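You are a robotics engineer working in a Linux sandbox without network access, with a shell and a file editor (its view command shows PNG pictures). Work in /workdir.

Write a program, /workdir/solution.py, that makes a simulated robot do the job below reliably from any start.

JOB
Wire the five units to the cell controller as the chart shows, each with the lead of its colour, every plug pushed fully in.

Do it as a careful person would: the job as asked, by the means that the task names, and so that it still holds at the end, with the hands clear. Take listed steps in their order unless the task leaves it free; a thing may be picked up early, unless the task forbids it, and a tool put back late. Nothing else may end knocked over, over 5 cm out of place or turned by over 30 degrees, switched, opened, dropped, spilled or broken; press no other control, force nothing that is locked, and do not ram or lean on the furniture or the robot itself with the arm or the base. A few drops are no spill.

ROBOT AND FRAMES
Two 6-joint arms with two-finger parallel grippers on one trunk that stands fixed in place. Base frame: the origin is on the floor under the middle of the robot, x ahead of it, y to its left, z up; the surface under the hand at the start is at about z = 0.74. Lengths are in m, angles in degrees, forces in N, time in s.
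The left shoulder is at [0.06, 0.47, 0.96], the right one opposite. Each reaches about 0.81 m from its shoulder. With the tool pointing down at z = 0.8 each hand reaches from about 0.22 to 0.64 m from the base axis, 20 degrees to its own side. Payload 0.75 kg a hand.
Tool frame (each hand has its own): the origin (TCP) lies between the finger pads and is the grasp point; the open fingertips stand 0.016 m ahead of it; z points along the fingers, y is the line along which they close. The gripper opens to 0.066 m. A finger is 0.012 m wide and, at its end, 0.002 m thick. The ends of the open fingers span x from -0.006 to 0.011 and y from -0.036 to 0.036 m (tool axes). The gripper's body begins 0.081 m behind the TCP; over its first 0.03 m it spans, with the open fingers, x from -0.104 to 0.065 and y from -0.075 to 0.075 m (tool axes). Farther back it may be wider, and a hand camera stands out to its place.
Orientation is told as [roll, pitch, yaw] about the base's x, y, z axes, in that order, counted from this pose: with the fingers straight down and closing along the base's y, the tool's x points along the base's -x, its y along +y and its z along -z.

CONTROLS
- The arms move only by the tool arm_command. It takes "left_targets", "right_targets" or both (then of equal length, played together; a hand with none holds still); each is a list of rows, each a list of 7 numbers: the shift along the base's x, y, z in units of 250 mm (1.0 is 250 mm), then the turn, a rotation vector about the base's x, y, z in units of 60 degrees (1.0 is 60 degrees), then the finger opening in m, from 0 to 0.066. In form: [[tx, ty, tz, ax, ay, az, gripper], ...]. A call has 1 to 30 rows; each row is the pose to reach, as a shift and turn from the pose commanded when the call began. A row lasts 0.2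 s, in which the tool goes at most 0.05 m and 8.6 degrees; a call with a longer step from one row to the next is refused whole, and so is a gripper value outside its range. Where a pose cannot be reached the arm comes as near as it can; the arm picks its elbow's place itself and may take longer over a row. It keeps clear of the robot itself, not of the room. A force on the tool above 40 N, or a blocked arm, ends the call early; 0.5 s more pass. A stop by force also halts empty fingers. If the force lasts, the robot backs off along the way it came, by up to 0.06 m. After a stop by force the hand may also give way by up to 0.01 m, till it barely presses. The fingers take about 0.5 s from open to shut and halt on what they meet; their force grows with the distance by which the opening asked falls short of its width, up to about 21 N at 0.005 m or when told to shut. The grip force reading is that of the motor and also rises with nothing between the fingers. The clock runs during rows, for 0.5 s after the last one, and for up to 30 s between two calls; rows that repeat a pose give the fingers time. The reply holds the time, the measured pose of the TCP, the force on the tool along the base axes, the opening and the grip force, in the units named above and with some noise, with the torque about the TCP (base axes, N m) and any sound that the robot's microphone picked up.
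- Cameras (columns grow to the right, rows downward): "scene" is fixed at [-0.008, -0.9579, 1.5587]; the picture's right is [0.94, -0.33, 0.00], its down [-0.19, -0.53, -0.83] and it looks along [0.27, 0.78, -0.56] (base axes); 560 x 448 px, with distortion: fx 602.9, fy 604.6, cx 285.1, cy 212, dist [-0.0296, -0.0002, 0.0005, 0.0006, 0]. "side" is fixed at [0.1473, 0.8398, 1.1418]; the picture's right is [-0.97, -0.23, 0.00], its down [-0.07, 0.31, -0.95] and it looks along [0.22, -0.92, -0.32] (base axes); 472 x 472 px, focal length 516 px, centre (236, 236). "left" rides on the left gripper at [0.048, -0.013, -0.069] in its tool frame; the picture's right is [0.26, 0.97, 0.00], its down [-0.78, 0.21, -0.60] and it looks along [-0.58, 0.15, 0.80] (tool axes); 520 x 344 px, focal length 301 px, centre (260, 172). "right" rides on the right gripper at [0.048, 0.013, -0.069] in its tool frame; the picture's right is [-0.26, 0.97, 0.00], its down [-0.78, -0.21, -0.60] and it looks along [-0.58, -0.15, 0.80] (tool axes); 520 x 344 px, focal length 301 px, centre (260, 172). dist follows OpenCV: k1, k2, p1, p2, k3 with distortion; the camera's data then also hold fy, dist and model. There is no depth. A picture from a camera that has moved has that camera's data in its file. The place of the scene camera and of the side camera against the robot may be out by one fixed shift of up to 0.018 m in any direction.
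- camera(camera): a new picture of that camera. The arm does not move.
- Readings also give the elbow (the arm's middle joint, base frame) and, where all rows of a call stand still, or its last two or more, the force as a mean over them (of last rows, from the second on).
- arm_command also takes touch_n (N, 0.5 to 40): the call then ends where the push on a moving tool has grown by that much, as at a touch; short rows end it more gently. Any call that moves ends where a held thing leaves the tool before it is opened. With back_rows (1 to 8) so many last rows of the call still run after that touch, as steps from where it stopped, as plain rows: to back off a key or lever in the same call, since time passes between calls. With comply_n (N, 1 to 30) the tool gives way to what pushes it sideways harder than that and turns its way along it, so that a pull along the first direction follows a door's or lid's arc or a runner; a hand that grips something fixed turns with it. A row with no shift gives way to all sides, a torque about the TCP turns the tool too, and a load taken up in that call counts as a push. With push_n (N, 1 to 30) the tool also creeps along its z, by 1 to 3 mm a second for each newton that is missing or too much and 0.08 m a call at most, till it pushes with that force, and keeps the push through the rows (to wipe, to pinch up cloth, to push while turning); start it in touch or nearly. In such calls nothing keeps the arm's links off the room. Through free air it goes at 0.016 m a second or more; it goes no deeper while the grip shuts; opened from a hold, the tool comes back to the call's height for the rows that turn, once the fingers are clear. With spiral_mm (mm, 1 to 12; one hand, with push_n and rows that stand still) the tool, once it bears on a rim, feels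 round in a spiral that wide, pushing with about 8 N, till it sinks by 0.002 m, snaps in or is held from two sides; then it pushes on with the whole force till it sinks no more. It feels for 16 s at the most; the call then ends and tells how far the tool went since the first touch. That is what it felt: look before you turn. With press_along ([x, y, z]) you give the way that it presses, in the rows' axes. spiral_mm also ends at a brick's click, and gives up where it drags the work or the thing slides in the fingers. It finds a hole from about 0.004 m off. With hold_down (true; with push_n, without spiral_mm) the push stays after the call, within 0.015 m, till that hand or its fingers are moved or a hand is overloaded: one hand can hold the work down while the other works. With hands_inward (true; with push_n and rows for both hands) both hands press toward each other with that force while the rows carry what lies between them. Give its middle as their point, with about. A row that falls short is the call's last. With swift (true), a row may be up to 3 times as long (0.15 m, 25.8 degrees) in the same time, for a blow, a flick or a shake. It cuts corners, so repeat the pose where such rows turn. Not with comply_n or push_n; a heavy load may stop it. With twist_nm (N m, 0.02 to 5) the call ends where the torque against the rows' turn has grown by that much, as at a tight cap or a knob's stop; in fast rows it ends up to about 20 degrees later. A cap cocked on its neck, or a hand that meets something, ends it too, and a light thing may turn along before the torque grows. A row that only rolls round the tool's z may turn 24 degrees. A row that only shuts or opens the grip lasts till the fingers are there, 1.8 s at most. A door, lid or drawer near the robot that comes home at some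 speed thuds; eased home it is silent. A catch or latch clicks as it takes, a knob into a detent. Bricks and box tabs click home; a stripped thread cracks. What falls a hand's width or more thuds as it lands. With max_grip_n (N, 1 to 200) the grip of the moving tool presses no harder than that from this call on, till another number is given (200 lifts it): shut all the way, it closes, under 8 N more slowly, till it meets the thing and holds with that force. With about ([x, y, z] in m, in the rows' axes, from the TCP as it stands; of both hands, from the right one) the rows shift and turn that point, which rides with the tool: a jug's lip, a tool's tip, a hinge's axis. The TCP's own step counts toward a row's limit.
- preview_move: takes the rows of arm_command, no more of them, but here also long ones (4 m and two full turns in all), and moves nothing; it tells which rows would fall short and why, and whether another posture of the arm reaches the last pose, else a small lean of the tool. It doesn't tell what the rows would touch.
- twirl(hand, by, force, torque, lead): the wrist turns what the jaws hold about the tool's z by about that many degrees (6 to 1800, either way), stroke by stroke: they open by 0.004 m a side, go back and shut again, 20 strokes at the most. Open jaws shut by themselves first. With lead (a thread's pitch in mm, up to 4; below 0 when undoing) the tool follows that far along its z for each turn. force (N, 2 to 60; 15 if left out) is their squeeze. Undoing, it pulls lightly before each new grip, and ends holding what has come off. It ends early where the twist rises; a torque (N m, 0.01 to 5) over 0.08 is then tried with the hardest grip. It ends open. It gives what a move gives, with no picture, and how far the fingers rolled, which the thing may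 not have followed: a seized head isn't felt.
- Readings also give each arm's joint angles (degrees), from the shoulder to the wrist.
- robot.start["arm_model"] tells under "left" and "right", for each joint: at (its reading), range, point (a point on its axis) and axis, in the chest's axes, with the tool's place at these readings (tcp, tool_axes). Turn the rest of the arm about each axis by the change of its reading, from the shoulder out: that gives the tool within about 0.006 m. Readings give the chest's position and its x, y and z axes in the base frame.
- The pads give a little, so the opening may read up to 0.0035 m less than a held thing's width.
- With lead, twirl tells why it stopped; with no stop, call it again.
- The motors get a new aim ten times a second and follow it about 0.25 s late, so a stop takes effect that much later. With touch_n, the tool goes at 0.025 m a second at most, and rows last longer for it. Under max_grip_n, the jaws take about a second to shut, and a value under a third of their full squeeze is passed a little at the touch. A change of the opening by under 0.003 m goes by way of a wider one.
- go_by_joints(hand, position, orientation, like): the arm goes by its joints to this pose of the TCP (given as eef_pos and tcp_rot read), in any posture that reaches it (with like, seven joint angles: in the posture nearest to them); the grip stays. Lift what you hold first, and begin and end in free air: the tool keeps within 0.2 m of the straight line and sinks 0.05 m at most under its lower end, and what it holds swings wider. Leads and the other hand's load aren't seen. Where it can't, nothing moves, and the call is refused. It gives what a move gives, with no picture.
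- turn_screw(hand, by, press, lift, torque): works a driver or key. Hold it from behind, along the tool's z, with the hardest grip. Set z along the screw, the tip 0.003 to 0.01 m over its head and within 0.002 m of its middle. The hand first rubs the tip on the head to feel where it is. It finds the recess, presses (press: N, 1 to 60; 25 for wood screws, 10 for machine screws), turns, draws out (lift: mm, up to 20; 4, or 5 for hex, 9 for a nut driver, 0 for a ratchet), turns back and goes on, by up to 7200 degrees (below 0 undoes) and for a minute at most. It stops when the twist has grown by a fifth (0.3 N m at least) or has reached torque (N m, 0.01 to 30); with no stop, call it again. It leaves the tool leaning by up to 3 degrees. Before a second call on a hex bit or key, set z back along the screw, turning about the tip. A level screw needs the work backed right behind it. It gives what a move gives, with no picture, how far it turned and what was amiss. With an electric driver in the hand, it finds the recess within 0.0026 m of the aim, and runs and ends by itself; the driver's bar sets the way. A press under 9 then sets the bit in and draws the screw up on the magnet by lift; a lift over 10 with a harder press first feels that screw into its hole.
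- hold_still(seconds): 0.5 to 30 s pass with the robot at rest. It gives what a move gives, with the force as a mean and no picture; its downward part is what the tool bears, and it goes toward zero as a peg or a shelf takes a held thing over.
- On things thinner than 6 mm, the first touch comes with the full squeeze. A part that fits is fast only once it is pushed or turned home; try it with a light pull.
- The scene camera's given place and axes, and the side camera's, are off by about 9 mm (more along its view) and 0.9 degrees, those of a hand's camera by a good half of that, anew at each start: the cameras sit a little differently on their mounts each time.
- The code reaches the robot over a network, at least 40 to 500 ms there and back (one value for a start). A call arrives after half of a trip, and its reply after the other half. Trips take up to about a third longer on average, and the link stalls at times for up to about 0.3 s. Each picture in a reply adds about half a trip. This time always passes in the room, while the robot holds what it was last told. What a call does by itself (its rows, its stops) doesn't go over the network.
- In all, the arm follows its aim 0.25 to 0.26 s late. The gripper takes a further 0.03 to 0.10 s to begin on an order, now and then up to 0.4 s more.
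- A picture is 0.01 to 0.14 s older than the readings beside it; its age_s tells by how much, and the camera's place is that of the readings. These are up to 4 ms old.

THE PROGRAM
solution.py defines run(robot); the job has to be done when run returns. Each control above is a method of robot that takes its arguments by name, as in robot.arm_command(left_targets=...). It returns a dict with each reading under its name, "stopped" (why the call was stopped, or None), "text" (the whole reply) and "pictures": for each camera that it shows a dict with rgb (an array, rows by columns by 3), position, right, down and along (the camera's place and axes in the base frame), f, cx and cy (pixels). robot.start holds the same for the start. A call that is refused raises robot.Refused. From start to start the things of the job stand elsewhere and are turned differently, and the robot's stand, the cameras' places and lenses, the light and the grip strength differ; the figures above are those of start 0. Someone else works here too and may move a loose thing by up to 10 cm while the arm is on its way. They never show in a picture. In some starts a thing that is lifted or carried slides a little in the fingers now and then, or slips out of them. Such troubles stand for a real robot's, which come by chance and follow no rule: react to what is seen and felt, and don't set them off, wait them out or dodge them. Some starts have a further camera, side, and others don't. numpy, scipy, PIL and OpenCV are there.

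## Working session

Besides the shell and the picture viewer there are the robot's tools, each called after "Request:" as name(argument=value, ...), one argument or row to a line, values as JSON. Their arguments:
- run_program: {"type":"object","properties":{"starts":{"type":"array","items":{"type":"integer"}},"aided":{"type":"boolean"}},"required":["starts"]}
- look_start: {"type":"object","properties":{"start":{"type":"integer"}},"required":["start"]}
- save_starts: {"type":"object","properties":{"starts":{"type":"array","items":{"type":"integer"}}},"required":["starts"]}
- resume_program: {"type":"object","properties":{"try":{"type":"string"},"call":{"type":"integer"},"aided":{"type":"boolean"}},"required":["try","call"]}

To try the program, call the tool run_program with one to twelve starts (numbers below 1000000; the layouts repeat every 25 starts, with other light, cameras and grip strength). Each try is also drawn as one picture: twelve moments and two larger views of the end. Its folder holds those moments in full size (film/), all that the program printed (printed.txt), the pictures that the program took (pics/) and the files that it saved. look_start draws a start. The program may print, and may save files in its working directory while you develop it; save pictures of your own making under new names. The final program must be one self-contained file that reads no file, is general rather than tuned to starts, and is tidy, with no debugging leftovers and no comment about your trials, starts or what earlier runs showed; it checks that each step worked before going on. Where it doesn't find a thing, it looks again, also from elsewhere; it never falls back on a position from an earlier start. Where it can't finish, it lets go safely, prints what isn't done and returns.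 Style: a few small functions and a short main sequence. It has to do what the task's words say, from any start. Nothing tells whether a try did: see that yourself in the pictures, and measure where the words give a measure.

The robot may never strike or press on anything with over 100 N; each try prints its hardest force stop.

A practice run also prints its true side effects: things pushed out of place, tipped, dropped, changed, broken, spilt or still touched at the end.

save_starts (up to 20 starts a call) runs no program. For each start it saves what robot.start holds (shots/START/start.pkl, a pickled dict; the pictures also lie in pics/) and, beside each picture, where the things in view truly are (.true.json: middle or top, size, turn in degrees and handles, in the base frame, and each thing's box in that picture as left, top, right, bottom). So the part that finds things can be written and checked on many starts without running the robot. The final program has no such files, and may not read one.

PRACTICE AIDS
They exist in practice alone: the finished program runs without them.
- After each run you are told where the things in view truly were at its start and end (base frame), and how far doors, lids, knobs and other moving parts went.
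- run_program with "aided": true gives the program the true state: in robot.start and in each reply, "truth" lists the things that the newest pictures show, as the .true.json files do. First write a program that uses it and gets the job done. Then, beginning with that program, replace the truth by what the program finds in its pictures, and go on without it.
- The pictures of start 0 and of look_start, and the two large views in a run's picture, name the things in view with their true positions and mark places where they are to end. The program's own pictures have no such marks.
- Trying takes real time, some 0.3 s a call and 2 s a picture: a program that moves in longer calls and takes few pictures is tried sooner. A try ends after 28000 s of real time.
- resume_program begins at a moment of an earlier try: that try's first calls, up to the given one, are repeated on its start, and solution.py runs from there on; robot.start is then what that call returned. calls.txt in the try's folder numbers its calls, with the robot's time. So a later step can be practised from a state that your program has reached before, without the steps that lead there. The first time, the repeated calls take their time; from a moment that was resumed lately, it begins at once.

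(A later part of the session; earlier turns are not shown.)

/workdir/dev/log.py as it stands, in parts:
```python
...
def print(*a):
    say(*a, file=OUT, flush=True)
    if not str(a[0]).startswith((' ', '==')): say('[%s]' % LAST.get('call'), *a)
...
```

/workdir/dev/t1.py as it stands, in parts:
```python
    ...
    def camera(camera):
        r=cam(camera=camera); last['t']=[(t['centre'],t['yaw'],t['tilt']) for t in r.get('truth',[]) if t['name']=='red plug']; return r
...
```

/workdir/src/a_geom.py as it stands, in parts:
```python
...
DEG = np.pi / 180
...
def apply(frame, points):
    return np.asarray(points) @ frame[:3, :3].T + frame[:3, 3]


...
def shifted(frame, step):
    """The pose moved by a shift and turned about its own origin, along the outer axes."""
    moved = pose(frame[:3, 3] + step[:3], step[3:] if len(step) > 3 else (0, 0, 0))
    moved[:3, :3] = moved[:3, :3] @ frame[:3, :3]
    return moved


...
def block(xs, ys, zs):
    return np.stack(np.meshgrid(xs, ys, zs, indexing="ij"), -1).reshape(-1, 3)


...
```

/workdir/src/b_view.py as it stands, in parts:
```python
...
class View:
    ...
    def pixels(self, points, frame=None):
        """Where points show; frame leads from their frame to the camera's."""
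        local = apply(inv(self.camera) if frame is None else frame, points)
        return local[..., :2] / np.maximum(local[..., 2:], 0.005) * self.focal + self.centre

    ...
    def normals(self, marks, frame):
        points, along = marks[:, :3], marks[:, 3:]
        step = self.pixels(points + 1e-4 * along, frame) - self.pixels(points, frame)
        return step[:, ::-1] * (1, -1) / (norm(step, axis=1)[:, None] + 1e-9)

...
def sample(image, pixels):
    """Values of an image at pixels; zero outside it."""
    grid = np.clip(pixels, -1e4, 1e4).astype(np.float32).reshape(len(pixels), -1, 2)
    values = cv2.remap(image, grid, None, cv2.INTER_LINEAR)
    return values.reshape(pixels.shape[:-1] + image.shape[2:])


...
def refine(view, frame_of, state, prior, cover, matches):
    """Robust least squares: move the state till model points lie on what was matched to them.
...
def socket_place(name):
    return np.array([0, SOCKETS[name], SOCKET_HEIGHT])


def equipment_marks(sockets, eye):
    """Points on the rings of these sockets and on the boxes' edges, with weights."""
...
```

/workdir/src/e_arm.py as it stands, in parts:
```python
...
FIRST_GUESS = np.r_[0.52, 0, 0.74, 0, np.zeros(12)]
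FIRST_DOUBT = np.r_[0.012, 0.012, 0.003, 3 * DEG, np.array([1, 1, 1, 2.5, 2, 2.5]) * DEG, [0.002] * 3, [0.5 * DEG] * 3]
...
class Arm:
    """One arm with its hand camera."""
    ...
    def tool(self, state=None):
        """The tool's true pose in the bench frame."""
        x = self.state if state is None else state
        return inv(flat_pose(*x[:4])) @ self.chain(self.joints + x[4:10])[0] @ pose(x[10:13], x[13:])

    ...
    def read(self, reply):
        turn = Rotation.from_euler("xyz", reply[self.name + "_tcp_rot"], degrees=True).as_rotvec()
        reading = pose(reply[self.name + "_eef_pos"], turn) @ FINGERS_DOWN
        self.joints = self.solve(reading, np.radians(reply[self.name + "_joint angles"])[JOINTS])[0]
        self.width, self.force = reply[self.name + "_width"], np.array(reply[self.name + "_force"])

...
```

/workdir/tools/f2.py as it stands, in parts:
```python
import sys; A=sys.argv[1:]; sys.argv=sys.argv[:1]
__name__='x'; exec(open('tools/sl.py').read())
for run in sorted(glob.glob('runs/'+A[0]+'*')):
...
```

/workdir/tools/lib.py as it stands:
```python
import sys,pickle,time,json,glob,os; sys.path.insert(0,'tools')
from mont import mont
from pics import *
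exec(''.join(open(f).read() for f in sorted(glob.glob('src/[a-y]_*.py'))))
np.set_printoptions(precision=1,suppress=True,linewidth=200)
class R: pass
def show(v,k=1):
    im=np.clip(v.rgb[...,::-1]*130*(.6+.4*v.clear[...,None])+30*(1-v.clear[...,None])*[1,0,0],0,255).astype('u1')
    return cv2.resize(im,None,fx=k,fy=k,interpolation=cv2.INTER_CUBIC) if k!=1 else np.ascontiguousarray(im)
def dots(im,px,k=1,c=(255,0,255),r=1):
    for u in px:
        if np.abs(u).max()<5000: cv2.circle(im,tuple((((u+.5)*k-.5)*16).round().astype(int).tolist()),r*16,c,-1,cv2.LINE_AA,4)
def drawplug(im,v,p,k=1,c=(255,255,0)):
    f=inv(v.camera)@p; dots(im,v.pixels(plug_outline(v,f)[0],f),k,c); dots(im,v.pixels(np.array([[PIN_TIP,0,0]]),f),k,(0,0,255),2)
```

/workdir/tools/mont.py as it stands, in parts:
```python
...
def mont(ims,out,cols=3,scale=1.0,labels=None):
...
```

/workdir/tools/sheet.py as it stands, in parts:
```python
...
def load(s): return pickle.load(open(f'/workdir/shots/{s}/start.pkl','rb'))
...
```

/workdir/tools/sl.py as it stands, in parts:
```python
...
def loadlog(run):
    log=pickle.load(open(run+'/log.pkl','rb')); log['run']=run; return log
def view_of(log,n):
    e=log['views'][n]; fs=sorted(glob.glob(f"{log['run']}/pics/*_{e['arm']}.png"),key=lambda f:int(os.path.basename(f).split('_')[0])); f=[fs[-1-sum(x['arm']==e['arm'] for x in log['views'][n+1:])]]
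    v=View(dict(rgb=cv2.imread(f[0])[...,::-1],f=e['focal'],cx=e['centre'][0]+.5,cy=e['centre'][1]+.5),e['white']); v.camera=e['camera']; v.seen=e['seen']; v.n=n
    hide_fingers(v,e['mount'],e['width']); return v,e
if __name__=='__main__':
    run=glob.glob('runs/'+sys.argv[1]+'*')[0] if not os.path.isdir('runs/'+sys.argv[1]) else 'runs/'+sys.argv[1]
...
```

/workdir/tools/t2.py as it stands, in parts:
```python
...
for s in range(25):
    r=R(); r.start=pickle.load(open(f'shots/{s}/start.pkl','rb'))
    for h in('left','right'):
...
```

View /workdir/view/a.png

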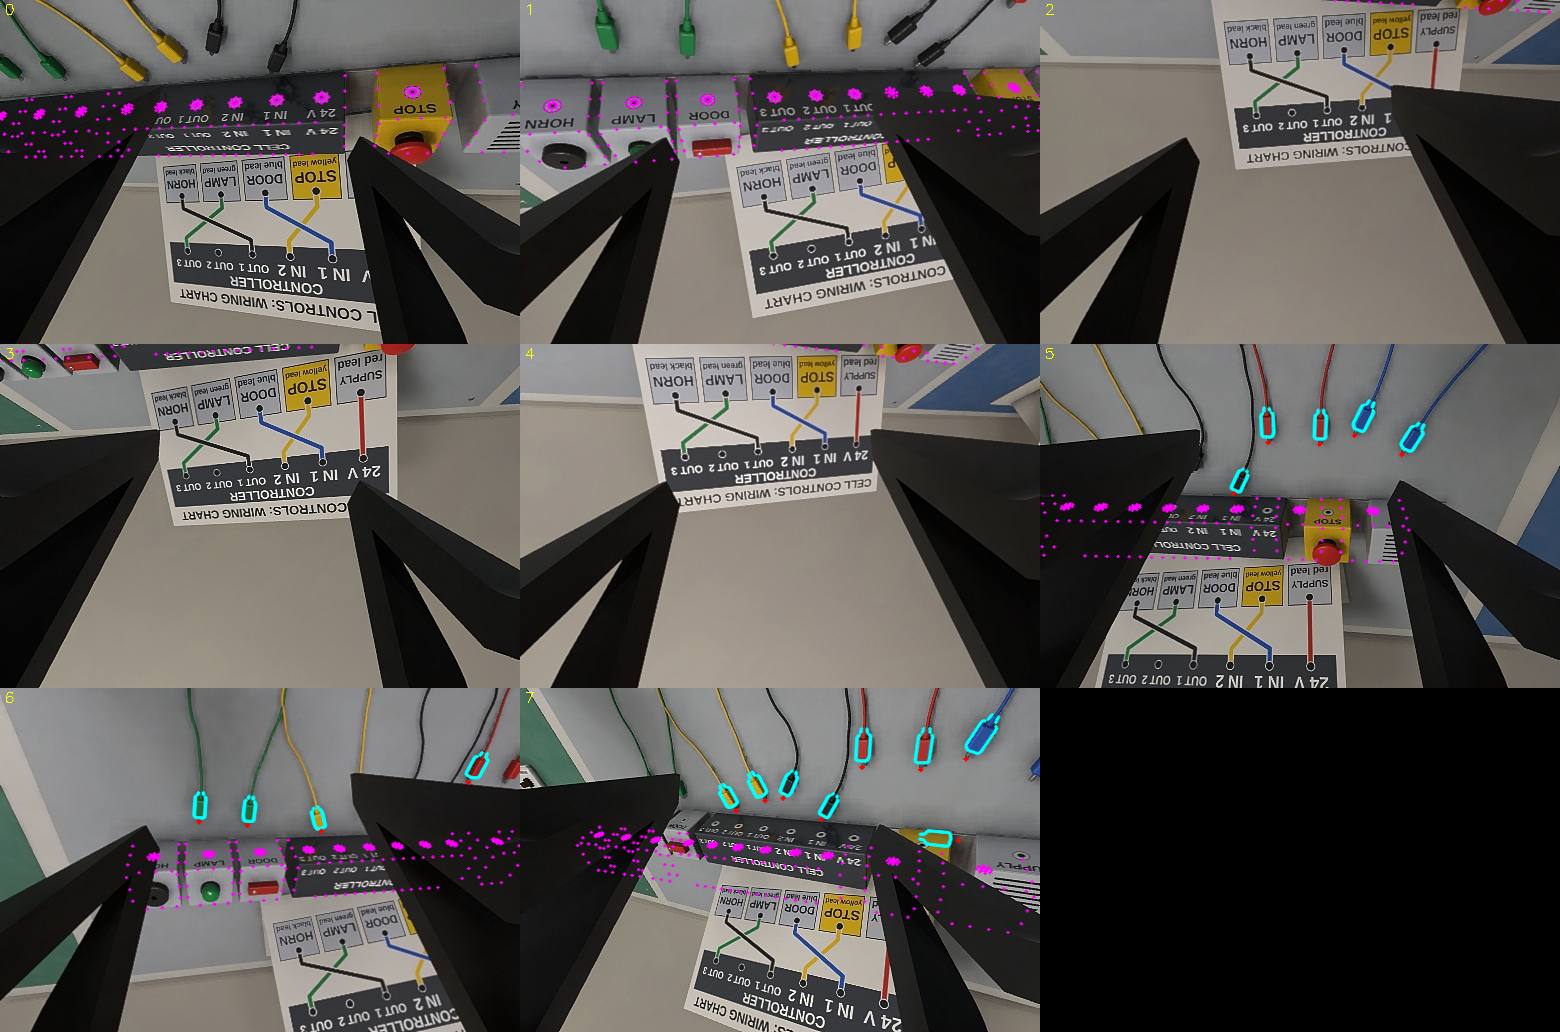

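```bash
cd /workdir; python - <<'E'
import pickle,numpy as np,glob
np.set_printoptions(precision=1,suppress=True,linewidth=200)
U=np.r_[[1000]*3,[57.3]*7,[1000]*3,[57.3]*3]
for r in sorted(glob.glob('runs/01[56]*'))+['runs/014_start16','runs/014_start20','runs/011_start1','runs/011_start2','runs/011_start11','runs/011_start17','runs/011_start23']:
    try: log=pickle.load(open(r+'/log.pkl','rb'))
    except Exception as e: continue
    for a in ('left','right'):
        v=[e for e in log['views'] if e['arm']==a]
        print(r[5:],a[0],'first',(v[0]['state']*U)[:4],'last',(v[-1]['state']*U))
E
```

```text
015_start0 l first [490.7  20.9 740.1  -1.4] last [490.1  21.7 738.1  -0.7  -0.4   0.1   0.2   3.6  -0.6   1.8  -0.3  -0.5  -0.6   0.2  -0.2  -0.1]
015_start0 r first [495.3  22.9 740.    0.2] last [498.5  22.9 738.9  -0.6   0.1   0.5  -0.2  -2.2   0.4   1.5   0.   -1.5  -1.2   0.   -0.2   0.1]
015_start15 l first [ 487.1 -129.   739.8   -0.4] last [ 485.8 -131.3  737.9   -0.9   -0.4    0.2   -0.1    4.3   -0.6   -0.     0.1   -0.7    0.2    0.2   -0.1   -0. ]
015_start15 r first [ 490.9 -116.6  739.6    0.2] last [ 488.7 -119.9  738.4   -0.1    0.1    0.1    0.3   -0.     1.2   -0.4    0.4   -0.8    0.4   -0.2    0.2   -0.2]
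015_start5 l first [548.9 -60.4 740.3   0.7] last [553.9 -63.7 738.4   0.6   0.5   0.6  -0.2  -2.9  -1.6   0.7  -0.7   0.9  -0.5   0.2  -0.3  -0.1]
015_start5 r first [544.6 -72.7 739.6  -1.2] last [542.5 -70.  737.7  -0.2  -0.9   0.2   0.    2.8   0.5  -1.7   1.   -2.4  -0.6  -0.5   0.1  -0.1]
015_start6 l first [547.4  86.5 740.    1.1] last [550.9  82.5 738.9   0.2   0.2   0.4  -0.3  -0.9  -1.2  -0.7  -1.2   0.8  -1.2   0.3  -0.1   0. ]
015_start6 r first [547.   75.1 739.8  -0.7] last [547.7  78.  739.   -0.3  -0.4   0.1   0.    1.1  -0.6   0.6   1.1  -1.4  -0.6   0.1  -0.1   0.1]
016_start101 l first [504.2  43.1 740.    2.5] last [503.1  35.9 738.5   0.6  -0.4   0.5  -0.2  -0.8  -0.9  -3.6  -0.5   0.5  -0.3  -0.4   0.1   0.1]
016_start101 r first [499.1  25.1 740.   -1.1] last [498.6  25.7 739.2  -0.4  -0.1   0.1   0.1  -0.4  -1.   -0.5   1.3  -1.5  -0.8  -0.3  -0.2  -0.1]
016_start102 l first [541.  -17.7 740.   -0.9] last [545.  -14.5 737.2   0.4   0.6   0.8  -0.2  -3.6   0.1   2.4   1.7  -0.4  -0.5   0.2  -0.1  -0.2]
016_start102 r first [546.6 -24.6 740.2  -0.2] last [549.5 -24.7 737.6  -0.7  -0.   -0.1   0.4  -0.8  -1.1   2.4  -1.2  -0.8  -1.4  -0.   -0.1  -0. ]
016_start103 l first [550.9 -51.9 739.7   1.4] last [554.8 -51.6 736.6   1.8   0.5   0.8  -0.1  -6.6   1.4   0.7  -0.6  -0.3  -0.1   0.    0.2  -0.1]
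016_start103 r first [547.8 -72.6 740.   -0.7] last [547.9 -69.8 738.1  -0.2  -0.8   0.2   0.2   2.1  -1.    0.   -1.   -0.9  -1.3  -0.3   0.   -0.2]
016_start108 l first [556.   47.  739.5   4.4] last [558.2  48.4 735.8   5.3  -4.3  -0.3  -0.7  -2.8  -0.    1.3  38.6  -4.5  -8.1   1.8   3.2   3.8]
016_start108 r first [544.8  29.1 739.7  -0.1] last [545.9  31.8 739.7   0.1  -0.2   0.1  -0.2   1.3  -0.7   0.2   0.6  -1.4   0.    0.   -0.1  -0.1]
016_start110 l first [545.  -19.8 740.1  -0.4] last [550.9 -25.1 738.8  -0.4   0.2   0.7  -1.3   1.   -1.8   1.1   0.7   0.9  -0.6   0.5   0.6  -0.2]
016_start110 r first [546.4 -18.  739.5  -1.4] last [541.1 -15.  740.2   0.1  -0.8   0.1  -0.4   3.8   0.8  -3.3  -0.1  -2.   -1.2  -0.3   0.   -0.2]
016_start111 l first [ 529.3 -169.2  739.9    0.5] last [ 548.6 -117.1  737.8    0.3   -0.1    0.6   -0.1   -0.8   -0.2   -0.6   -1.4   -0.2   -2.4    0.     0.4   -0. ]
016_start111 r first [ 548.7 -126.1  740.    -1.2] last [ 549.9 -121.5  737.9   -0.4   -0.9    0.3    0.     1.6   -1.2   -0.6   -0.    -0.7   -0.8   -0.1   -0.    -0.2]
016_start112 l first [490.9  29.1 739.5   0.4] last [486.4  30.4 737.3   0.2  -0.5   0.1   0.3   0.5   2.4  -1.3  -0.9  -1.7   0.1  -0.    0.2  -0. ]
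016_start112 r first [501.7  17.8 740.2  -1.2] last [503.8  19.4 738.5  -1.    0.1   0.2   0.1  -3.1  -0.8   0.2  -0.2  -1.2  -1.    0.    0.1   0. ]
016_start117 l first [545.8  73.7 740.    0.1] last [547.3  70.3 740.   -0.7  -0.9  -0.1  -0.2   4.5  -2.    0.4   0.4  -0.8  -1.4   0.3   0.1   0.3]
016_start117 r first [552.6  71.3 739.7  -2. ] last [550.   74.6 738.5  -0.6  -0.9   0.3   0.1   0.3  -0.2  -1.3  -1.6   1.5  -2.7  -0.    0.3   0.3]
014_start16 l first [547.5 -20.2 740.    0.1] last [552.  -27.9 737.3  -0.5   0.    0.6  -0.8   1.8  -2.8   0.    0.7  -0.8  -0.1   0.    0.6  -0.1]
014_start16 r first [541.1 -12.5 739.9   1.2] last [541.8 -14.4 738.7   0.4  -0.4   0.    0.1   2.4  -0.3   2.6   0.4   0.9  -0.4  -0.4   0.    0.2]
014_start20 l first [544.3 -19.9 740.1  -0.3] last [546.  -20.4 738.7  -0.3   0.4   0.3  -0.1  -0.8  -1.    0.8  -0.7   1.3  -1.    0.1   0.4   0.1]
014_start20 r first [547.3 -22.8 740.   -0.7] last [547.4 -20.6 739.8  -0.1  -0.5  -0.1   0.3   1.4  -1.4   0.6   2.3  -2.8  -2.2  -0.2  -0.6   0. ]
011_start1 l first [505.3  41.3 740.2   2.7] last [501.5  38.4 739.6   1.   -0.2  -0.2   0.1  -0.9  -0.6  -3.2   0.1  -0.1  -0.3   0.1  -0.2   0.1]
011_start1 r first [496.3  23.2 739.9  -0.8] last [494.   26.5 739.9  -0.3   0.1  -0.3  -0.1  -0.2  -0.1  -0.6   0.1  -0.1  -0.   -0.   -0.   -0. ]
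011_start2 l first [533.7 -25.1 739.8  -2.3] last [539.6 -21.1 739.5  -1.    1.1   0.1   0.1  -3.6  -0.1   1.6  -0.   -0.1   0.1  -0.1  -0.   -0.1]
011_start2 r first [538.4 -19.6 740.    1. ] last [538.4 -19.6 740.    1.   -0.3  -0.3   0.   -0.3   0.1   0.3   0.2  -0.3  -0.1  -0.1  -0.    0. ]
011_start11 l first [ 548.8 -114.   739.7    0.5] last [ 548.8 -114.   739.7    0.5    0.    -0.2   -0.1   -0.9    0.3   -0.2    0.1   -0.    -0.2   -0.1   -0.     0. ]
011_start11 r first [ 546.1 -127.5  740.2   -1.1] last [ 546.1 -127.5  740.2   -1.1   -0.5   -0.5    0.1    1.1   -0.5    0.6    0.2   -0.7   -0.1   -0.2   -0.1    0. ]
011_start17 l first [534.1 104.4 739.8  -6.4] last [540.5  86.3 740.3  -4.2  -0.9   0.3   0.3   2.4  -1.8  -1.1   0.2  -0.2  -0.5   0.1   0.1   0.1]
011_start17 r first [550.   72.3 739.9  -1.4] last [548.5  75.4 739.6  -0.5  -0.6  -0.    0.2   0.5  -0.1  -1.2  -0.   -0.2  -0.4  -0.   -0.2  -0. ]
011_start23 l first [539.5 -19.7 739.8  -0.5] last [539.5 -19.7 739.8  -0.5  -0.1  -0.5  -0.1   0.7   0.1  -0.2   0.2   0.3  -0.2   0.1  -0.    0. ]
011_start23 r first [565.2 -31.4 740.1  -4.7] last [565.2 -31.4 740.1  -4.7   0.2   0.7   0.1  -0.6   0.1  -0.   -0.4   0.4   0.2   0.1   0.1  -0. ]
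```

```bash
cd /workdir; cat > tools/k7.py <<'E'
exec(open('tools/sl.py').read().split("if __name__")[0])
U=np.r_[[1000]*3,[57.3]*7,[1000]*3,[57.3]*3]
r=R(); 
for run in sorted(glob.glob('runs/01[56]*')):
    log=loadlog(run); s=int(run.split('start')[1])%25
    r.start=pickle.load(open(f'shots/{s}/start.pkl','rb'))
    for name in ('left','right'):
        arm=Arm(r,name,[])
        es=[e for e in log['views'] if e['arm']==name]
        first=[e for e in es if len(e['seen'])>=5][0]; high=[e for e in es if e['n']>first['n'] and e['seen']][0]
        out=[]
        for yawd in (None,1.5,0.5):
            arm.mount=first['mount']; arm.joints=first['joints']; arm.state=first['state'].copy()
            v,_=view_of(log,first['n'])
            cam=lambda x: arm.tool(x)@arm.mount
            if yawd:
                pts=np.repeat([socket_place(n) for n in first['seen']],2,0)
                marks,w=equipment_marks(first['seen'],v.camera[:3,3])
                D=FIRST_DOUBT.copy(); D[:2]=.1; D[3]=yawd*DEG
                P=marks[:,:3]; nr=v.normals(marks,inv(v.camera)); m=(P,nr,(v.pixels(P)*nr).sum(1),w,1.0)
                st=arm.state
                for _ in range(4): st,cv,_=refine(v,lambda x:inv(cam(x)),st,FIRST_GUESS,np.diag(D**2),m)
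                arm.state=st
            arm.joints=high['joints']
            ref=high['camera']
            if '108' in run and name=='left': ref=shifted(ref,(0,-.05,0))
            pl=socket_place('24 V' if name=='left' else 'OUT 3')
            out.append(apply(ref@inv(cam(arm.state)),pl)-pl)
        print(run[5:],name[0],*[o*1000 for o in out],(arm.state*U)[:10])
E
python tools/k7.py
```

```text
015_start0 l [0.9 0.1 0.5] [-1.4 -5.1  1.4] [-2.  -6.5  1.7] [493.4  24.4 740.1  -0.1  -0.3  -0.   -0.    2.9  -0.3   2.8]
015_start0 r [ 2.9 -7.3 -3. ] [ 2.6 -7.5 -3.2] [ 2.6 -6.6 -2.7] [496.9  23.2 739.9   0.   -0.2  -0.1  -0.1  -1.6   0.4   0.2]
015_start15 l [ 1.8 -3.2  3.9] [ 1.7 -6.6  6.8] [ 1.6 -6.1  6.3] [ 490.  -128.7  739.8    0.     0.    -0.1   -0.1    3.7   -0.3    1.4]
015_start15 r [-0.6 -0.6  0.9] [-0.8 -0.   0.4] [-0.9  0.1  0.4] [ 490.1 -118.7  739.7    0.     0.     0.2    0.1    0.     1.1   -0.5]
015_start5 l [ 7.1 10.9 -3.5] [ 6.7 12.4 -4.8] [ 6.7 13.3 -5.4] [548.7 -64.2 740.1   0.1   0.2  -0.2  -0.2  -1.3  -1.2  -1.1]
015_start5 r [-4.9  8.1  0.1] [-4.8  7.1 -0. ] [-4.5  6.4 -0. ] [537.9 -63.4 739.6  -0.    0.2   0.    0.1   2.1   0.6  -0.3]
015_start6 l [ 0.6  0.9 -0. ] [2.2 3.7 0.5] [2.8 4.9 0.7] [546.9  80.7 739.9   0.1   0.4  -0.2  -0.2  -0.3  -1.   -1.2]
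015_start6 r [-1.3  0.1 -1.7] [-1.6 -0.2 -1.1] [-1.2 -0.7 -1.2] [544.8  81.7 740.    0.   -0.1  -0.1  -0.1   1.   -0.4   0.9]
016_start101 l [ -1.5 -13.1   4.2] [ 0.5 -5.7  2.8] [ 1.1 -3.4  2.2] [496.9  33.1 739.9   0.1   0.5   0.1   0.1  -1.4  -0.3  -2.9]
016_start101 r [ 2.2 -0.8  0.1] [ 2.1 -3.2 -1.1] [ 2.2 -4.5 -1.7] [495.   30.4 740.   -0.1   0.2  -0.1  -0.1   0.2  -0.7  -0.9]
016_start102 l [ 7.  15.5 -4.5] [ 6.5 14.6 -3.8] [ 6.4 13.8 -3.5] [545.7 -12.5 740.   -0.   -0.2  -0.1  -0.1  -1.9   0.2   0. ]
016_start102 r [ 5.5 -9.5 -2.2] [ 4.8 -9.9 -2. ] [ 4.7 -9.4 -1.9] [546.7 -20.5 740.1   0.   -0.1  -0.2  -0.2   0.1  -0.8   0.8]
016_start103 l [ 5.7 13.5 -5.8] [ 4.2 18.2 -9.2] [ 4.1 18.5 -9.5] [545.5 -57.1 739.7   0.    0.1  -0.1   0.   -4.5   1.1  -2.6]
016_start103 r [-0.3  3.8 -0.1] [-0.7  3.1  0.2] [-0.6  3.   0.3] [543.2 -65.8 740.   -0.    0.1  -0.   -0.1   1.8  -0.5   0.8]
016_start108 l [  3.2 -34.2  -5. ] [  6.8 -24.5  -6.7] [  7.8 -21.1  -7.3] [541.1  24.9 739.4   0.2   0.9  -0.    0.1   0.5   0.   -3.9]
016_start108 r [2.  0.1 1. ] [1.8 0.3 0.8] [1.8 0.3 0.8] [544.4  30.8 739.7  -0.    0.   -0.2  -0.1   1.2  -0.1   0.6]
016_start110 l [ 4.9  7.7 -0.7] [ 3.6  5.1 -0.1] [ 3.7  5.4 -0.2] [548.8 -19.5 740.    0.    0.1  -0.3  -0.3   1.7  -1.5   1. ]
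016_start110 r [-7.5 16.1  4.7] [-6.7 13.8  3.9] [-6.1 12.4  3.5] [538.6 -11.4 739.6  -0.1   0.4   0.    0.1   2.2   0.4  -0.9]
016_start111 l [2.2 0.9 0.8] [ 3.   2.6 -0.1] [ 3.3  3.6 -0.6] [ 545.1 -117.4  739.6    0.1    0.1   -0.2   -0.    -0.4    0.5   -0.9]
016_start111 r [-2.4  5.3 -1.2] [-0.9  3.4 -0.7] [-0.6  3.  -0.5] [ 544.5 -116.3  739.9   -0.     0.2   -0.1   -0.1    1.3   -0.6    0. ]
016_start112 l [-2.8 -8.   3.1] [-2.  -6.1  2.3] [-2.1 -6.4  2.4] [487.4  28.8 739.5  -0.   -0.1   0.2   0.3  -0.3   2.1  -0.6]
016_start112 r [ 4.9 -7.1 -2. ] [  4.7 -10.7  -3.6] [  4.7 -11.4  -4. ] [498.5  23.5 740.   -0.    0.1  -0.1  -0.1  -2.1  -0.5  -1.4]
016_start117 l [-2.1 -4.2 -0.2] [-4.1 -6.3 -0.7] [-4.  -6.2 -0.7] [543.   69.6 739.9   0.    0.1  -0.3  -0.3   4.1  -1.4   2. ]
016_start117 r [4.2 3.8 5.2] [ 3.5 -0.3  1.2] [ 3.3 -1.3  0.4] [541.3  82.3 739.7  -0.1   0.2  -0.1   0.    0.5   0.3  -1.1]
```

```bash
cd /workdir; cat > tools/lg.sh <<'E'
#!/bin/bash
# usage: lg.sh run from to [m]
f=/workdir/runs/$1/log.txt
awk -v a=$2 -v b=$3 '{ if (match($0,/call [0-9]+/)) c=substr($0,RSTART+5,RLENGTH-5)+0; if (c>=a && c<=b) print }' $f | grep -v -E "^   (File|Trace|  [a-z_~^]|raise|<run|\^|$)|probe" | if [ -z "$4" ]; then grep -v "     move\|     grip"; else cat; fi | cut -c1-200
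E
chmod +x tools/lg.sh; sed -i 's/|  \[a-z_~^\]|/|   *[~^]|/' tools/lg.sh; grep -E "^== (job|pick|set_down)|^Try" runs/016_start102/log.txt | head -40 | cut -c1-220; tools/lg.sh 016_start102 395 462
```

```text
== job 24 V None loose red(-98 194 9) red(-138 120 19) yel(-96 -216 -6) yel(-88 -148 -6) gre(-123 -300 13) gre(-106 -368 11) blu(-166 312 25) blu(-137 246 23) bla(-60 49 -1) bla(-67 -17 -14)
== pick t=48 call 17 left ('red', [-138.0, 121.0, 19.0]) 24 0
== job HORN -0.08499999999999999 loose red(-98 194 9) yel(-96 -215 -5) yel(-88 -146 -3) gre(-123 -299 13) gre(-106 -368 11) blu(-166 313 29) blu(-137 248 27) bla(-57 50 -10) bla(-67 -17 -12)
== pick t=95 call 50 right ('black', [-67.0, -18.0, -13.0]) 30 0
== set_down t=118 call 62 right black [-90.  -85.    7.5   0.    0.    0. ]
== job OUT 1 None loose red(-98 194 8) yel(-93 -217 -6) yel(-88 -146 -3) gre(-123 -302 10) gre(-106 -370 10) blu(-137 246 23) blu(-166 313 29) bla(-88 -86 -17) bla(-56 50 -13)
== pick t=133 call 72 left ('black', [-57.0, 51.0, -14.0]) 24 0
== job STOP 0.08499999999999999 loose red(-98 194 8) yel(-96 -215 -5) yel(-88 -146 -3) gre(-123 -300 13) gre(-107 -367 11) blu(-166 313 29) blu(-137 246 23) bla(-88 -85 -21)
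== pick t=186 call 108 right ('yellow', [-89.0, -146.0, -4.0]) 24 0
== set_down t=204 call 119 right yellow [-190.    99.     7.5    0.     0.    25. ]
== job IN 2 None loose red(-98 194 8) yel(-96 -215 -9) yel(-190 99 24) gre(-123 -300 12) gre(-107 -368 10) blu(-166 313 29) blu(-137 246 23) bla(-88 -85 -22)
== pick t=218 call 128 right ('yellow', [-97.0, -216.0, -10.0]) 30 0
== job SUPPLY 0.19660624330120172 loose red(-97 196 0) yel(-189 101 36) gre(-123 -300 12) gre(-107 -368 10) blu(-167 312 26) blu(-137 246 23) bla(-88 -85 -22)
== pick t=263 call 162 left ('red', [-98.0, 197.0, 1.0]) 24 0
== set_down t=283 call 173 left red [-90.  168.6   7.5   0.    0.    0. ]
== job STOP None loose red(-89 168 -3) yel(-189 101 37) gre(-123 -300 12) gre(-107 -368 10) blu(-167 312 25) blu(-137 246 23) bla(-87 -86 -23)
== pick t=296 call 182 left ('yellow', [-189.0, 102.0, 37.0]) 24 0
== job OUT 3 None loose red(-89 168 -3) gre(-123 -300 12) gre(-106 -369 8) blu(-167 312 25) blu(-137 246 23) bla(-87 -86 -23)
== pick t=341 call 216 right ('green', [-124.0, -301.0, 13.0]) 17 0
== job LAMP None loose red(-89 168 -3) gre(-105 -367 -14) blu(-167 312 25) blu(-137 246 23) bla(-87 -86 -23)
== pick t=392 call 257 right ('green', [-106.0, -367.0, -15.0]) 17 0
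== job HORN None loose red(-85 170 -2) blu(-165 313 27) blu(-135 247 32) bla(-88 -85 -22)
== pick t=434 call 291 right ('black', [-88.0, -85.0, -22.0]) 24 0
== job DOOR 0.015 loose red(-88 169 -6) blu(-166 312 25) blu(-139 242 50)
== pick t=500 call 343 left ('blue', [-139.0, 243.0, 50.0]) 24 0
== set_down t=517 call 354 left blue [-210.     1.     7.5    0.     0.   -25. ]
== job IN 1 None loose red(-88 169 -6) blu(-166 310 41) blu(-210 1 -24)
== pick t=532 call 363 left ('blue', [-167.0, 311.0, 41.0]) 24 0
== job DOOR None loose red(-147 130 -116) blu(-206 0 -34)
== pick t=576 call 397 right ('blue', [-207.0, -1.0, -35.0]) 24 0
Trying again: the blue plug could not be gripped
== job DOOR None loose red(-144 131 53) blu(-204 -9 -31)
== pick t=610 call 417 right ('blue', [-205.0, -9.0, -31.0]) 24 1
Trying again: no loose plug was found
Trying again: no loose plug was found
Trying again: no loose plug was found
Trying again: no loose plug was found
Trying again: no loose plug was found
Trying again: no loose plug was found
Trying again: no loose plug was found
 look 130 r call 397 seen 1 corr [-0.6 -0.1  0.7  0.2 -0.1  0.1] w 65.6
   survey red (-147 130 -116) 0.57
   survey blue (-206 0 -34) 0.69
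== job DOOR None loose red(-147 130 -116) blu(-206 0 -34)
== pick t=576 call 397 right ('blue', [-207.0, -1.0, -35.0]) 24 0
 look 131 r call 399 seen 1 corr [-1.4 -0.2  0.7 -0.  -0.1 -0. ] w 31.8
   lying blue [-207.5   -3.4   12.3  -42.3   18.1  -27. ] tip [-187.1  -15.8    9.6] 0.77 d [  1.   -2.7   4.8 -45.4   4.6   5.8] [0.338, -0.024, 0.752] -125.0 85
 look 132 r call 403 seen 1 corr [-0.9  0.4  0.2  0.1 -0.   0.1] w 32.1
   lying blue [-209.1   -8.3    9.7  -32.7   10.6  -33.4] tip [-189.3  -21.9    9.5] 0.79 d [  1.2  -5.    2.2 -33.8   1.4  -3.1] [0.337, -0.028, 0.75] -124.0 90
Trying again: the blue plug could not be gripped
     File "solution.py", line 1356, in wire_all
       wire_one(cell)
     File "solution.py", line 1322, in wire_one
       pick(cell, arm, item, pitch, cell.failed.count(socket))
     File "solution.py", line 1398, in g
       r = f(*a, **k)
     File "solution.py", line 1187, in pick
       raise Trouble(f"the {item.colour} plug could not be gripped")
== recover t=599 call 410
== next_job t=599 call 410
 look 133 l call 413 seen 0 corr [ 0.4  0.4 -0.2  0.  -0.  -0.1] w 65.9
   survey red (-144 131 53) 0.55
 look 134 r call 415 seen 2 corr [ 0.9 -0.3 -1.2 -0.1  0.1 -0.1] w 65.8
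 look 135 l call 417 seen 2 corr [-0.3  0.1 -0.1 -0.1  0.  -0. ] w 65.9
   survey red (-145 131 52) 0.54
   survey blue (-204 -9 -31) 0.64
== job DOOR None loose red(-144 131 53) blu(-204 -9 -31)
== pick t=610 call 417 right ('blue', [-205.0, -9.0, -31.0]) 24 1
 look 136 r call 419 seen 1 corr [-0.8  0.4  0.5  0.  -0.1  0.1] w 32.2
   lying blue [-207.2   -6.    10.5   45.1   -9.2  -32.6] tip [-187.1  -18.9    8.8] 0.78 d [-3.7  1.5  3.  45.3  3.3 -2.8] [0.339, -0.026, 0.751] -124.0 90
 look 137 r call 423 seen 1 corr [-0.6  0.4  0.4  0.1 -0.   0.1] w 32.0
   lying blue [-207.4  -16.8   10.8   -5.3   -1.2  -43.5] tip [-190.   -33.3   12. ] 0.64 d [  5.7  -9.2   3.3  -4.6  -2.5 -10.8] [0.337, -0.034, 0.752] -19.0 106
 look 138 r call 428 seen 0 corr [0. 0. 0. 0. 0. 0.] w 13.8
   held blue [-220.4   -6.1   38.4   -1.8   -3.2  -44.4] tip [-203.2  -22.8   39.8] 0.83 d [-2.  -0.3  1.5  0.2 -3.4 -0.6] [0.326, -0.026, 0.779] -37.0 96
== plug_in t=630 call 428 right DOOR 24 0
 look 139 r call 430 seen 1 corr [ 0.4 -0.7 -1.1 -0.   0.1  0.1] w 13.7
   held blue [ -65.8 -200.3   55.1    2.2    0.5   -0.9] tip [ -41.8 -200.7   54.9] 0.83 d [ 0.   0.1 -0.   0.1  0.2 -0.3] [0.478, -0.22, 0.796] 53.0 92
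== enter t=634 call 430 right DOOR 0 (0, 0)
 look 140 r call 432 seen 1 corr [ 0.2  0.2 -0.4  0.  -0.  -0.1] w 13.7
   held blue [ -41.8 -198.7   43.4    0.2    0.     0.5] tip [ -17.8 -198.5   43.4] 0.84 d [-0.5  0.1  0.5  0.1  0.4  0.2] [0.502, -0.218, 0.784] 20.0 93
 look 141 r call 435 seen 0 corr [ 0.1  0.1  0.   0.   0.  -0. ] w 13.7
   held blue [ -30.6 -200.3   41.7   -0.1    0.6   -0.3] tip [  -6.6 -200.4   41.4] 0.84 d [-0.3  0.   0.3 -0.   0.3 -0.2] [0.514, -0.22, 0.782] 14.0 93
 look 142 r call 438 seen 0 corr [ 0.2 -0.1 -0.1 -0.  -0.  -0.1] w 13.7
   held blue [ -20.4 -200.4   40.8   -0.8    1.    -0.1] tip [   3.6 -200.5   40.4] 0.84 d [-0.3  0.   0.2 -0.7  0.9 -0.2] [0.524, -0.22, 0.781] 14.0 93
== push_home t=643 call 438 right DOOR 0
 SOUND heard snap
== next_job t=652 call 448
 look 147 l call 451 seen 0 corr [-0.1  0.1 -0.1  0.  -0.1 -0. ] w 65.9
 look 148 l call 453 seen 0 corr [ 0.   0.2 -0.2  0.  -0.  -0. ] w 65.9
 look 149 r call 455 seen 1 corr [ 0.3  0.1 -0.2 -0.   0.   0.1] w 65.5
 look 150 l call 457 seen 1 corr [-0.1 -0.2  0.1 -0.   0.   0. ] w 65.9
 look 151 r call 459 seen 0 corr [ 0.2  0.1  0.1 -0.1  0.1 -0. ] w 65.5
 look 152 l call 461 seen 1 corr [ 0.1 -0.   0.1 -0.   0.1  0.1] w 65.9
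```

View /workdir/runs/016_start102/film.png

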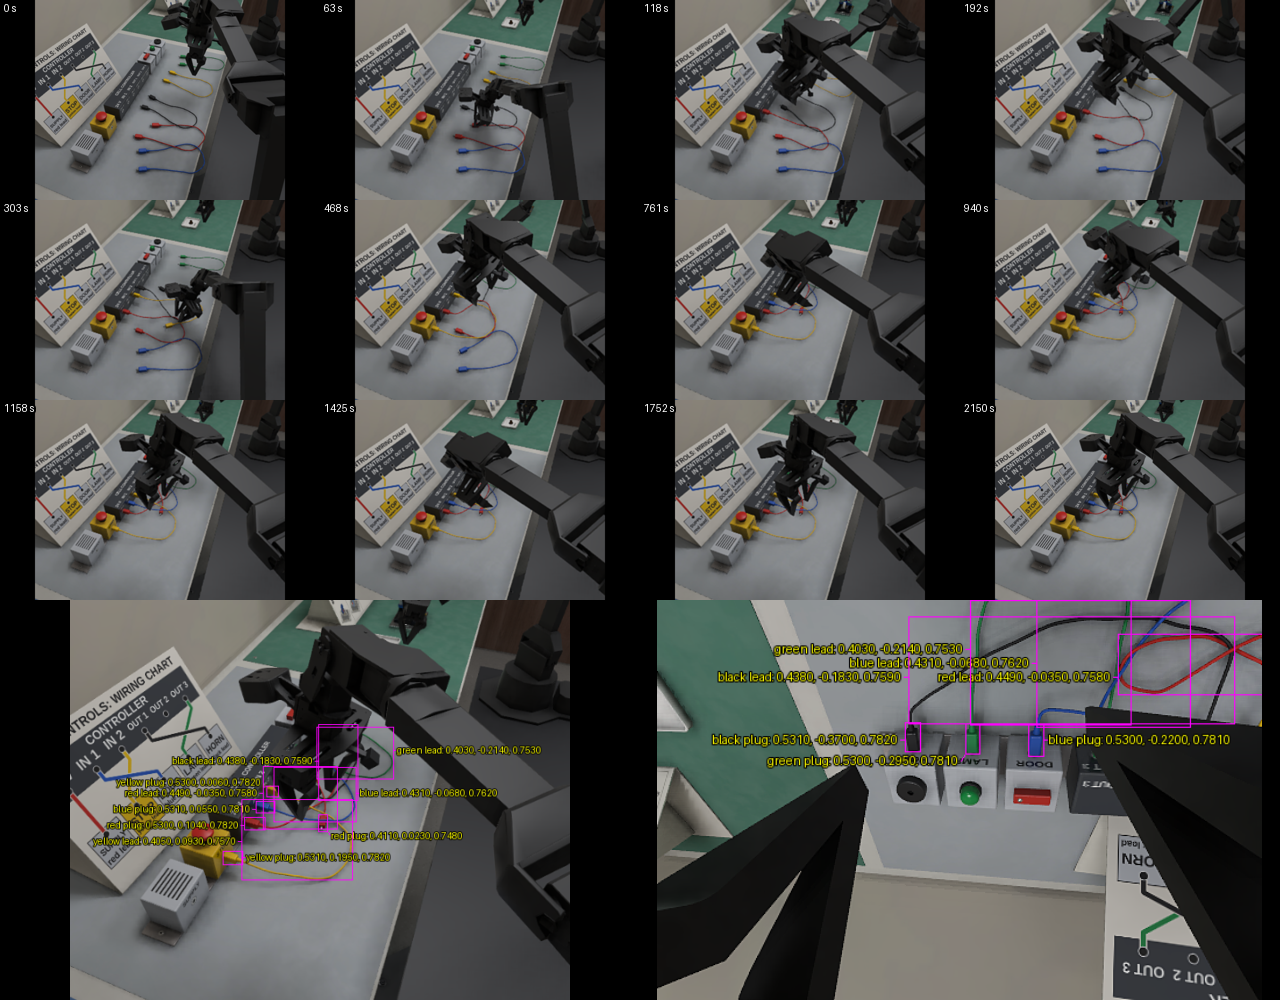

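```bash
cd /workdir; python tools/sl.py 016_start102 107 108 115 116 121 122 130 133 135 147-152
```

```text
(no output)
```

View /workdir/view/a.png

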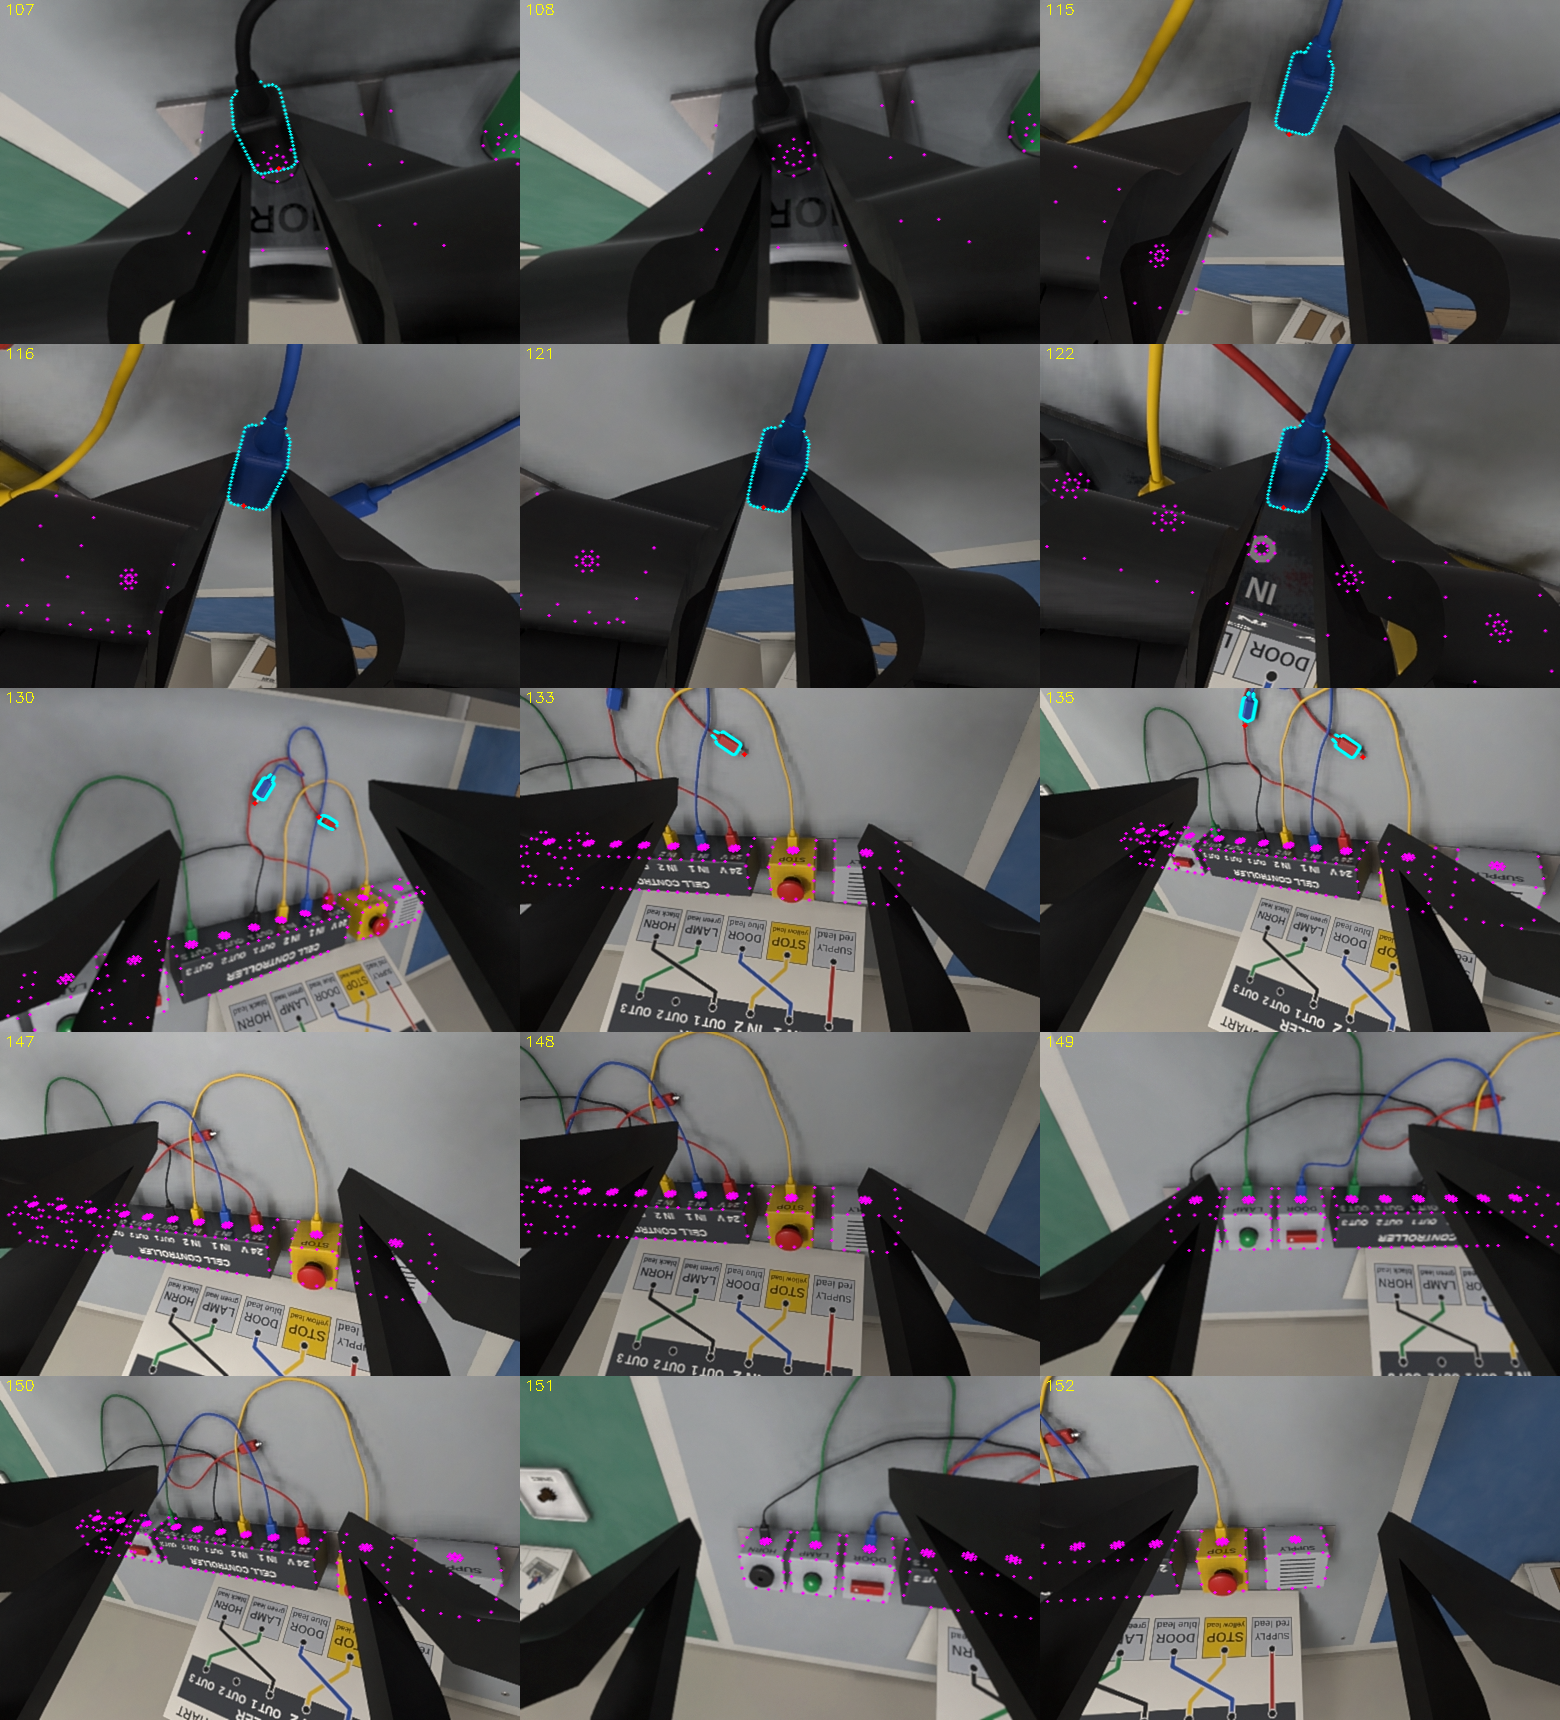

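```bash
cd /workdir; cat tools/top.py | head -40; cat tools/lay.py | head -30; ls shots/2/pics; ls view
```

```text
exec(open('tools/lib.py').read())
out=pickle.load(open('view/views.pkl','rb')); ims=[]; ss=list(map(int,sys.argv[1:]))
P=block(np.arange(.02,-.36,-.0016),np.arange(.42,-.42,-.0016),[.003]); nx=len(np.arange(.02,-.36,-.0016))
for s in ss:
    f=f'shots/{s}/pics/000_scene'; j=json.load(open(f+'.json')); rgb=cv2.imread(f+'.png'); b=pickle.load(open('view/lay.pkl','rb'))[s][0]
    L=(P+np.r_[b,.74]-j['position'])@np.array([j['right'],j['down'],j['along']]).T
    px=L[:,:2]/L[:,2:]*j['f']+[j['cx'],j['cy']]
    ims.append(cv2.convertScaleAbs(sample(rgb,px.reshape(nx,-1,2)),alpha=1.4))
mont(ims,'view/a.png',3,1,ss)
exec(open('tools/lib.py').read())
out=pickle.load(open('view/views.pkl','rb')); LAY={}
for s in range(25):
    xs=[x for (k,h),(d,x) in out.items() if k==s and len(d['seen'])>=3]
    if not xs: xs=[x for (k,h),(d,x) in out.items() if k==s]
    x=np.mean(xs,0); b=np.array([min((.495,.545),key=lambda v:abs(v-x[0])),x[1]])
    T={}
    for f in glob.glob(f'shots/{s}/pics/*.true.json'):
        for t in json.load(open(f))['things']: T[(t['name'],tuple(t['centre']))]=t
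    LAY[s]=(b,[(n.split()[0],flat_pose(*(c[:2]-b),PLUG_HALF,(t['yaw']+90)*DEG)) for (n,c),t in T.items() if 'plug' in n])
    if __name__=='__main__':
        print(s,(b*1000).round().astype(int),' '.join('%s%d,%d,%d'%(c[:3] if k%2==0 else '',p[0,3]*1000,p[1,3]*1000,yaw_of(p)/DEG) for k,(c,p) in enumerate(sorted(LAY[s][1],key=lambda a:(['blue','red','black','yellow','green'].index(a[0]),-a[1][1,3])))))
pickle.dump(LAY,open('view/lay.pkl','wb'))
000_left.json
000_left.png
000_left.true.json
000_right.json
000_right.png
000_right.true.json
000_scene.json
000_scene.png
000_scene.true.json
000_side.json
000_side.png
000_side.true.json
a.png
b.png
b1.png
b2.png
ba0.pkl
ba1.pkl
ba2.pkl
lay.pkl
layouts.pkl
s0.png
s1.png
s2.png
views.pkl
```

```bash
cd /workdir; cat > tools/or.py <<'E'
# usage: or.py run:n1,n2 run:n ...
exec(open('tools/sl.py').read().split("if __name__")[0])
def ortho(log,ns,res=.0011):
    xs=np.arange(.02,-.34,-res); ys=np.arange(.43,-.43,-res); P=block(xs,ys,[.003]); out=np.zeros((len(xs),len(ys),3),np.float32); best=np.zeros((len(xs),len(ys)))
    for n in ns:
        v,e=view_of(log,n); px=v.pixels(P).reshape(len(xs),-1,2)
        w=(sample(v.clear,px)>.99)/norm(P-v.camera[:3,3],axis=1).reshape(len(xs),-1)
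        out[w>best]=cv2.remap(v.rgb,px.astype(np.float32),None,cv2.INTER_CUBIC)[w>best]; best=np.maximum(best,w)
    return np.clip(out[...,::-1]*150,0,255).astype('u1')
if __name__=='__main__':
    ims=[];names=[]
    for a in sys.argv[1:]:
        run,ns=a.split(':'); log=loadlog(glob.glob('runs/'+run+'*')[0])
        if ns=='s':
            ns=[]
            for e in log['views']:
                if any(p[3]=='lying' for p in e['plugs']): break
                if any(p[3]=='survey' for p in e['plugs']): ns.append(e['n'])
        else: ns=list(map(int,ns.split(',')))
        ims.append(ortho(log,ns)); names.append(a[4:])
    mont(ims,'view/a.png',2,1,names)
E
python tools/or.py 016_start101:s 016_start102:s 016_start103:s 016_start108:6,23 016_start110:s 016_start111:s 016_start112:s 016_start117:s
```

```text
(no output)
```

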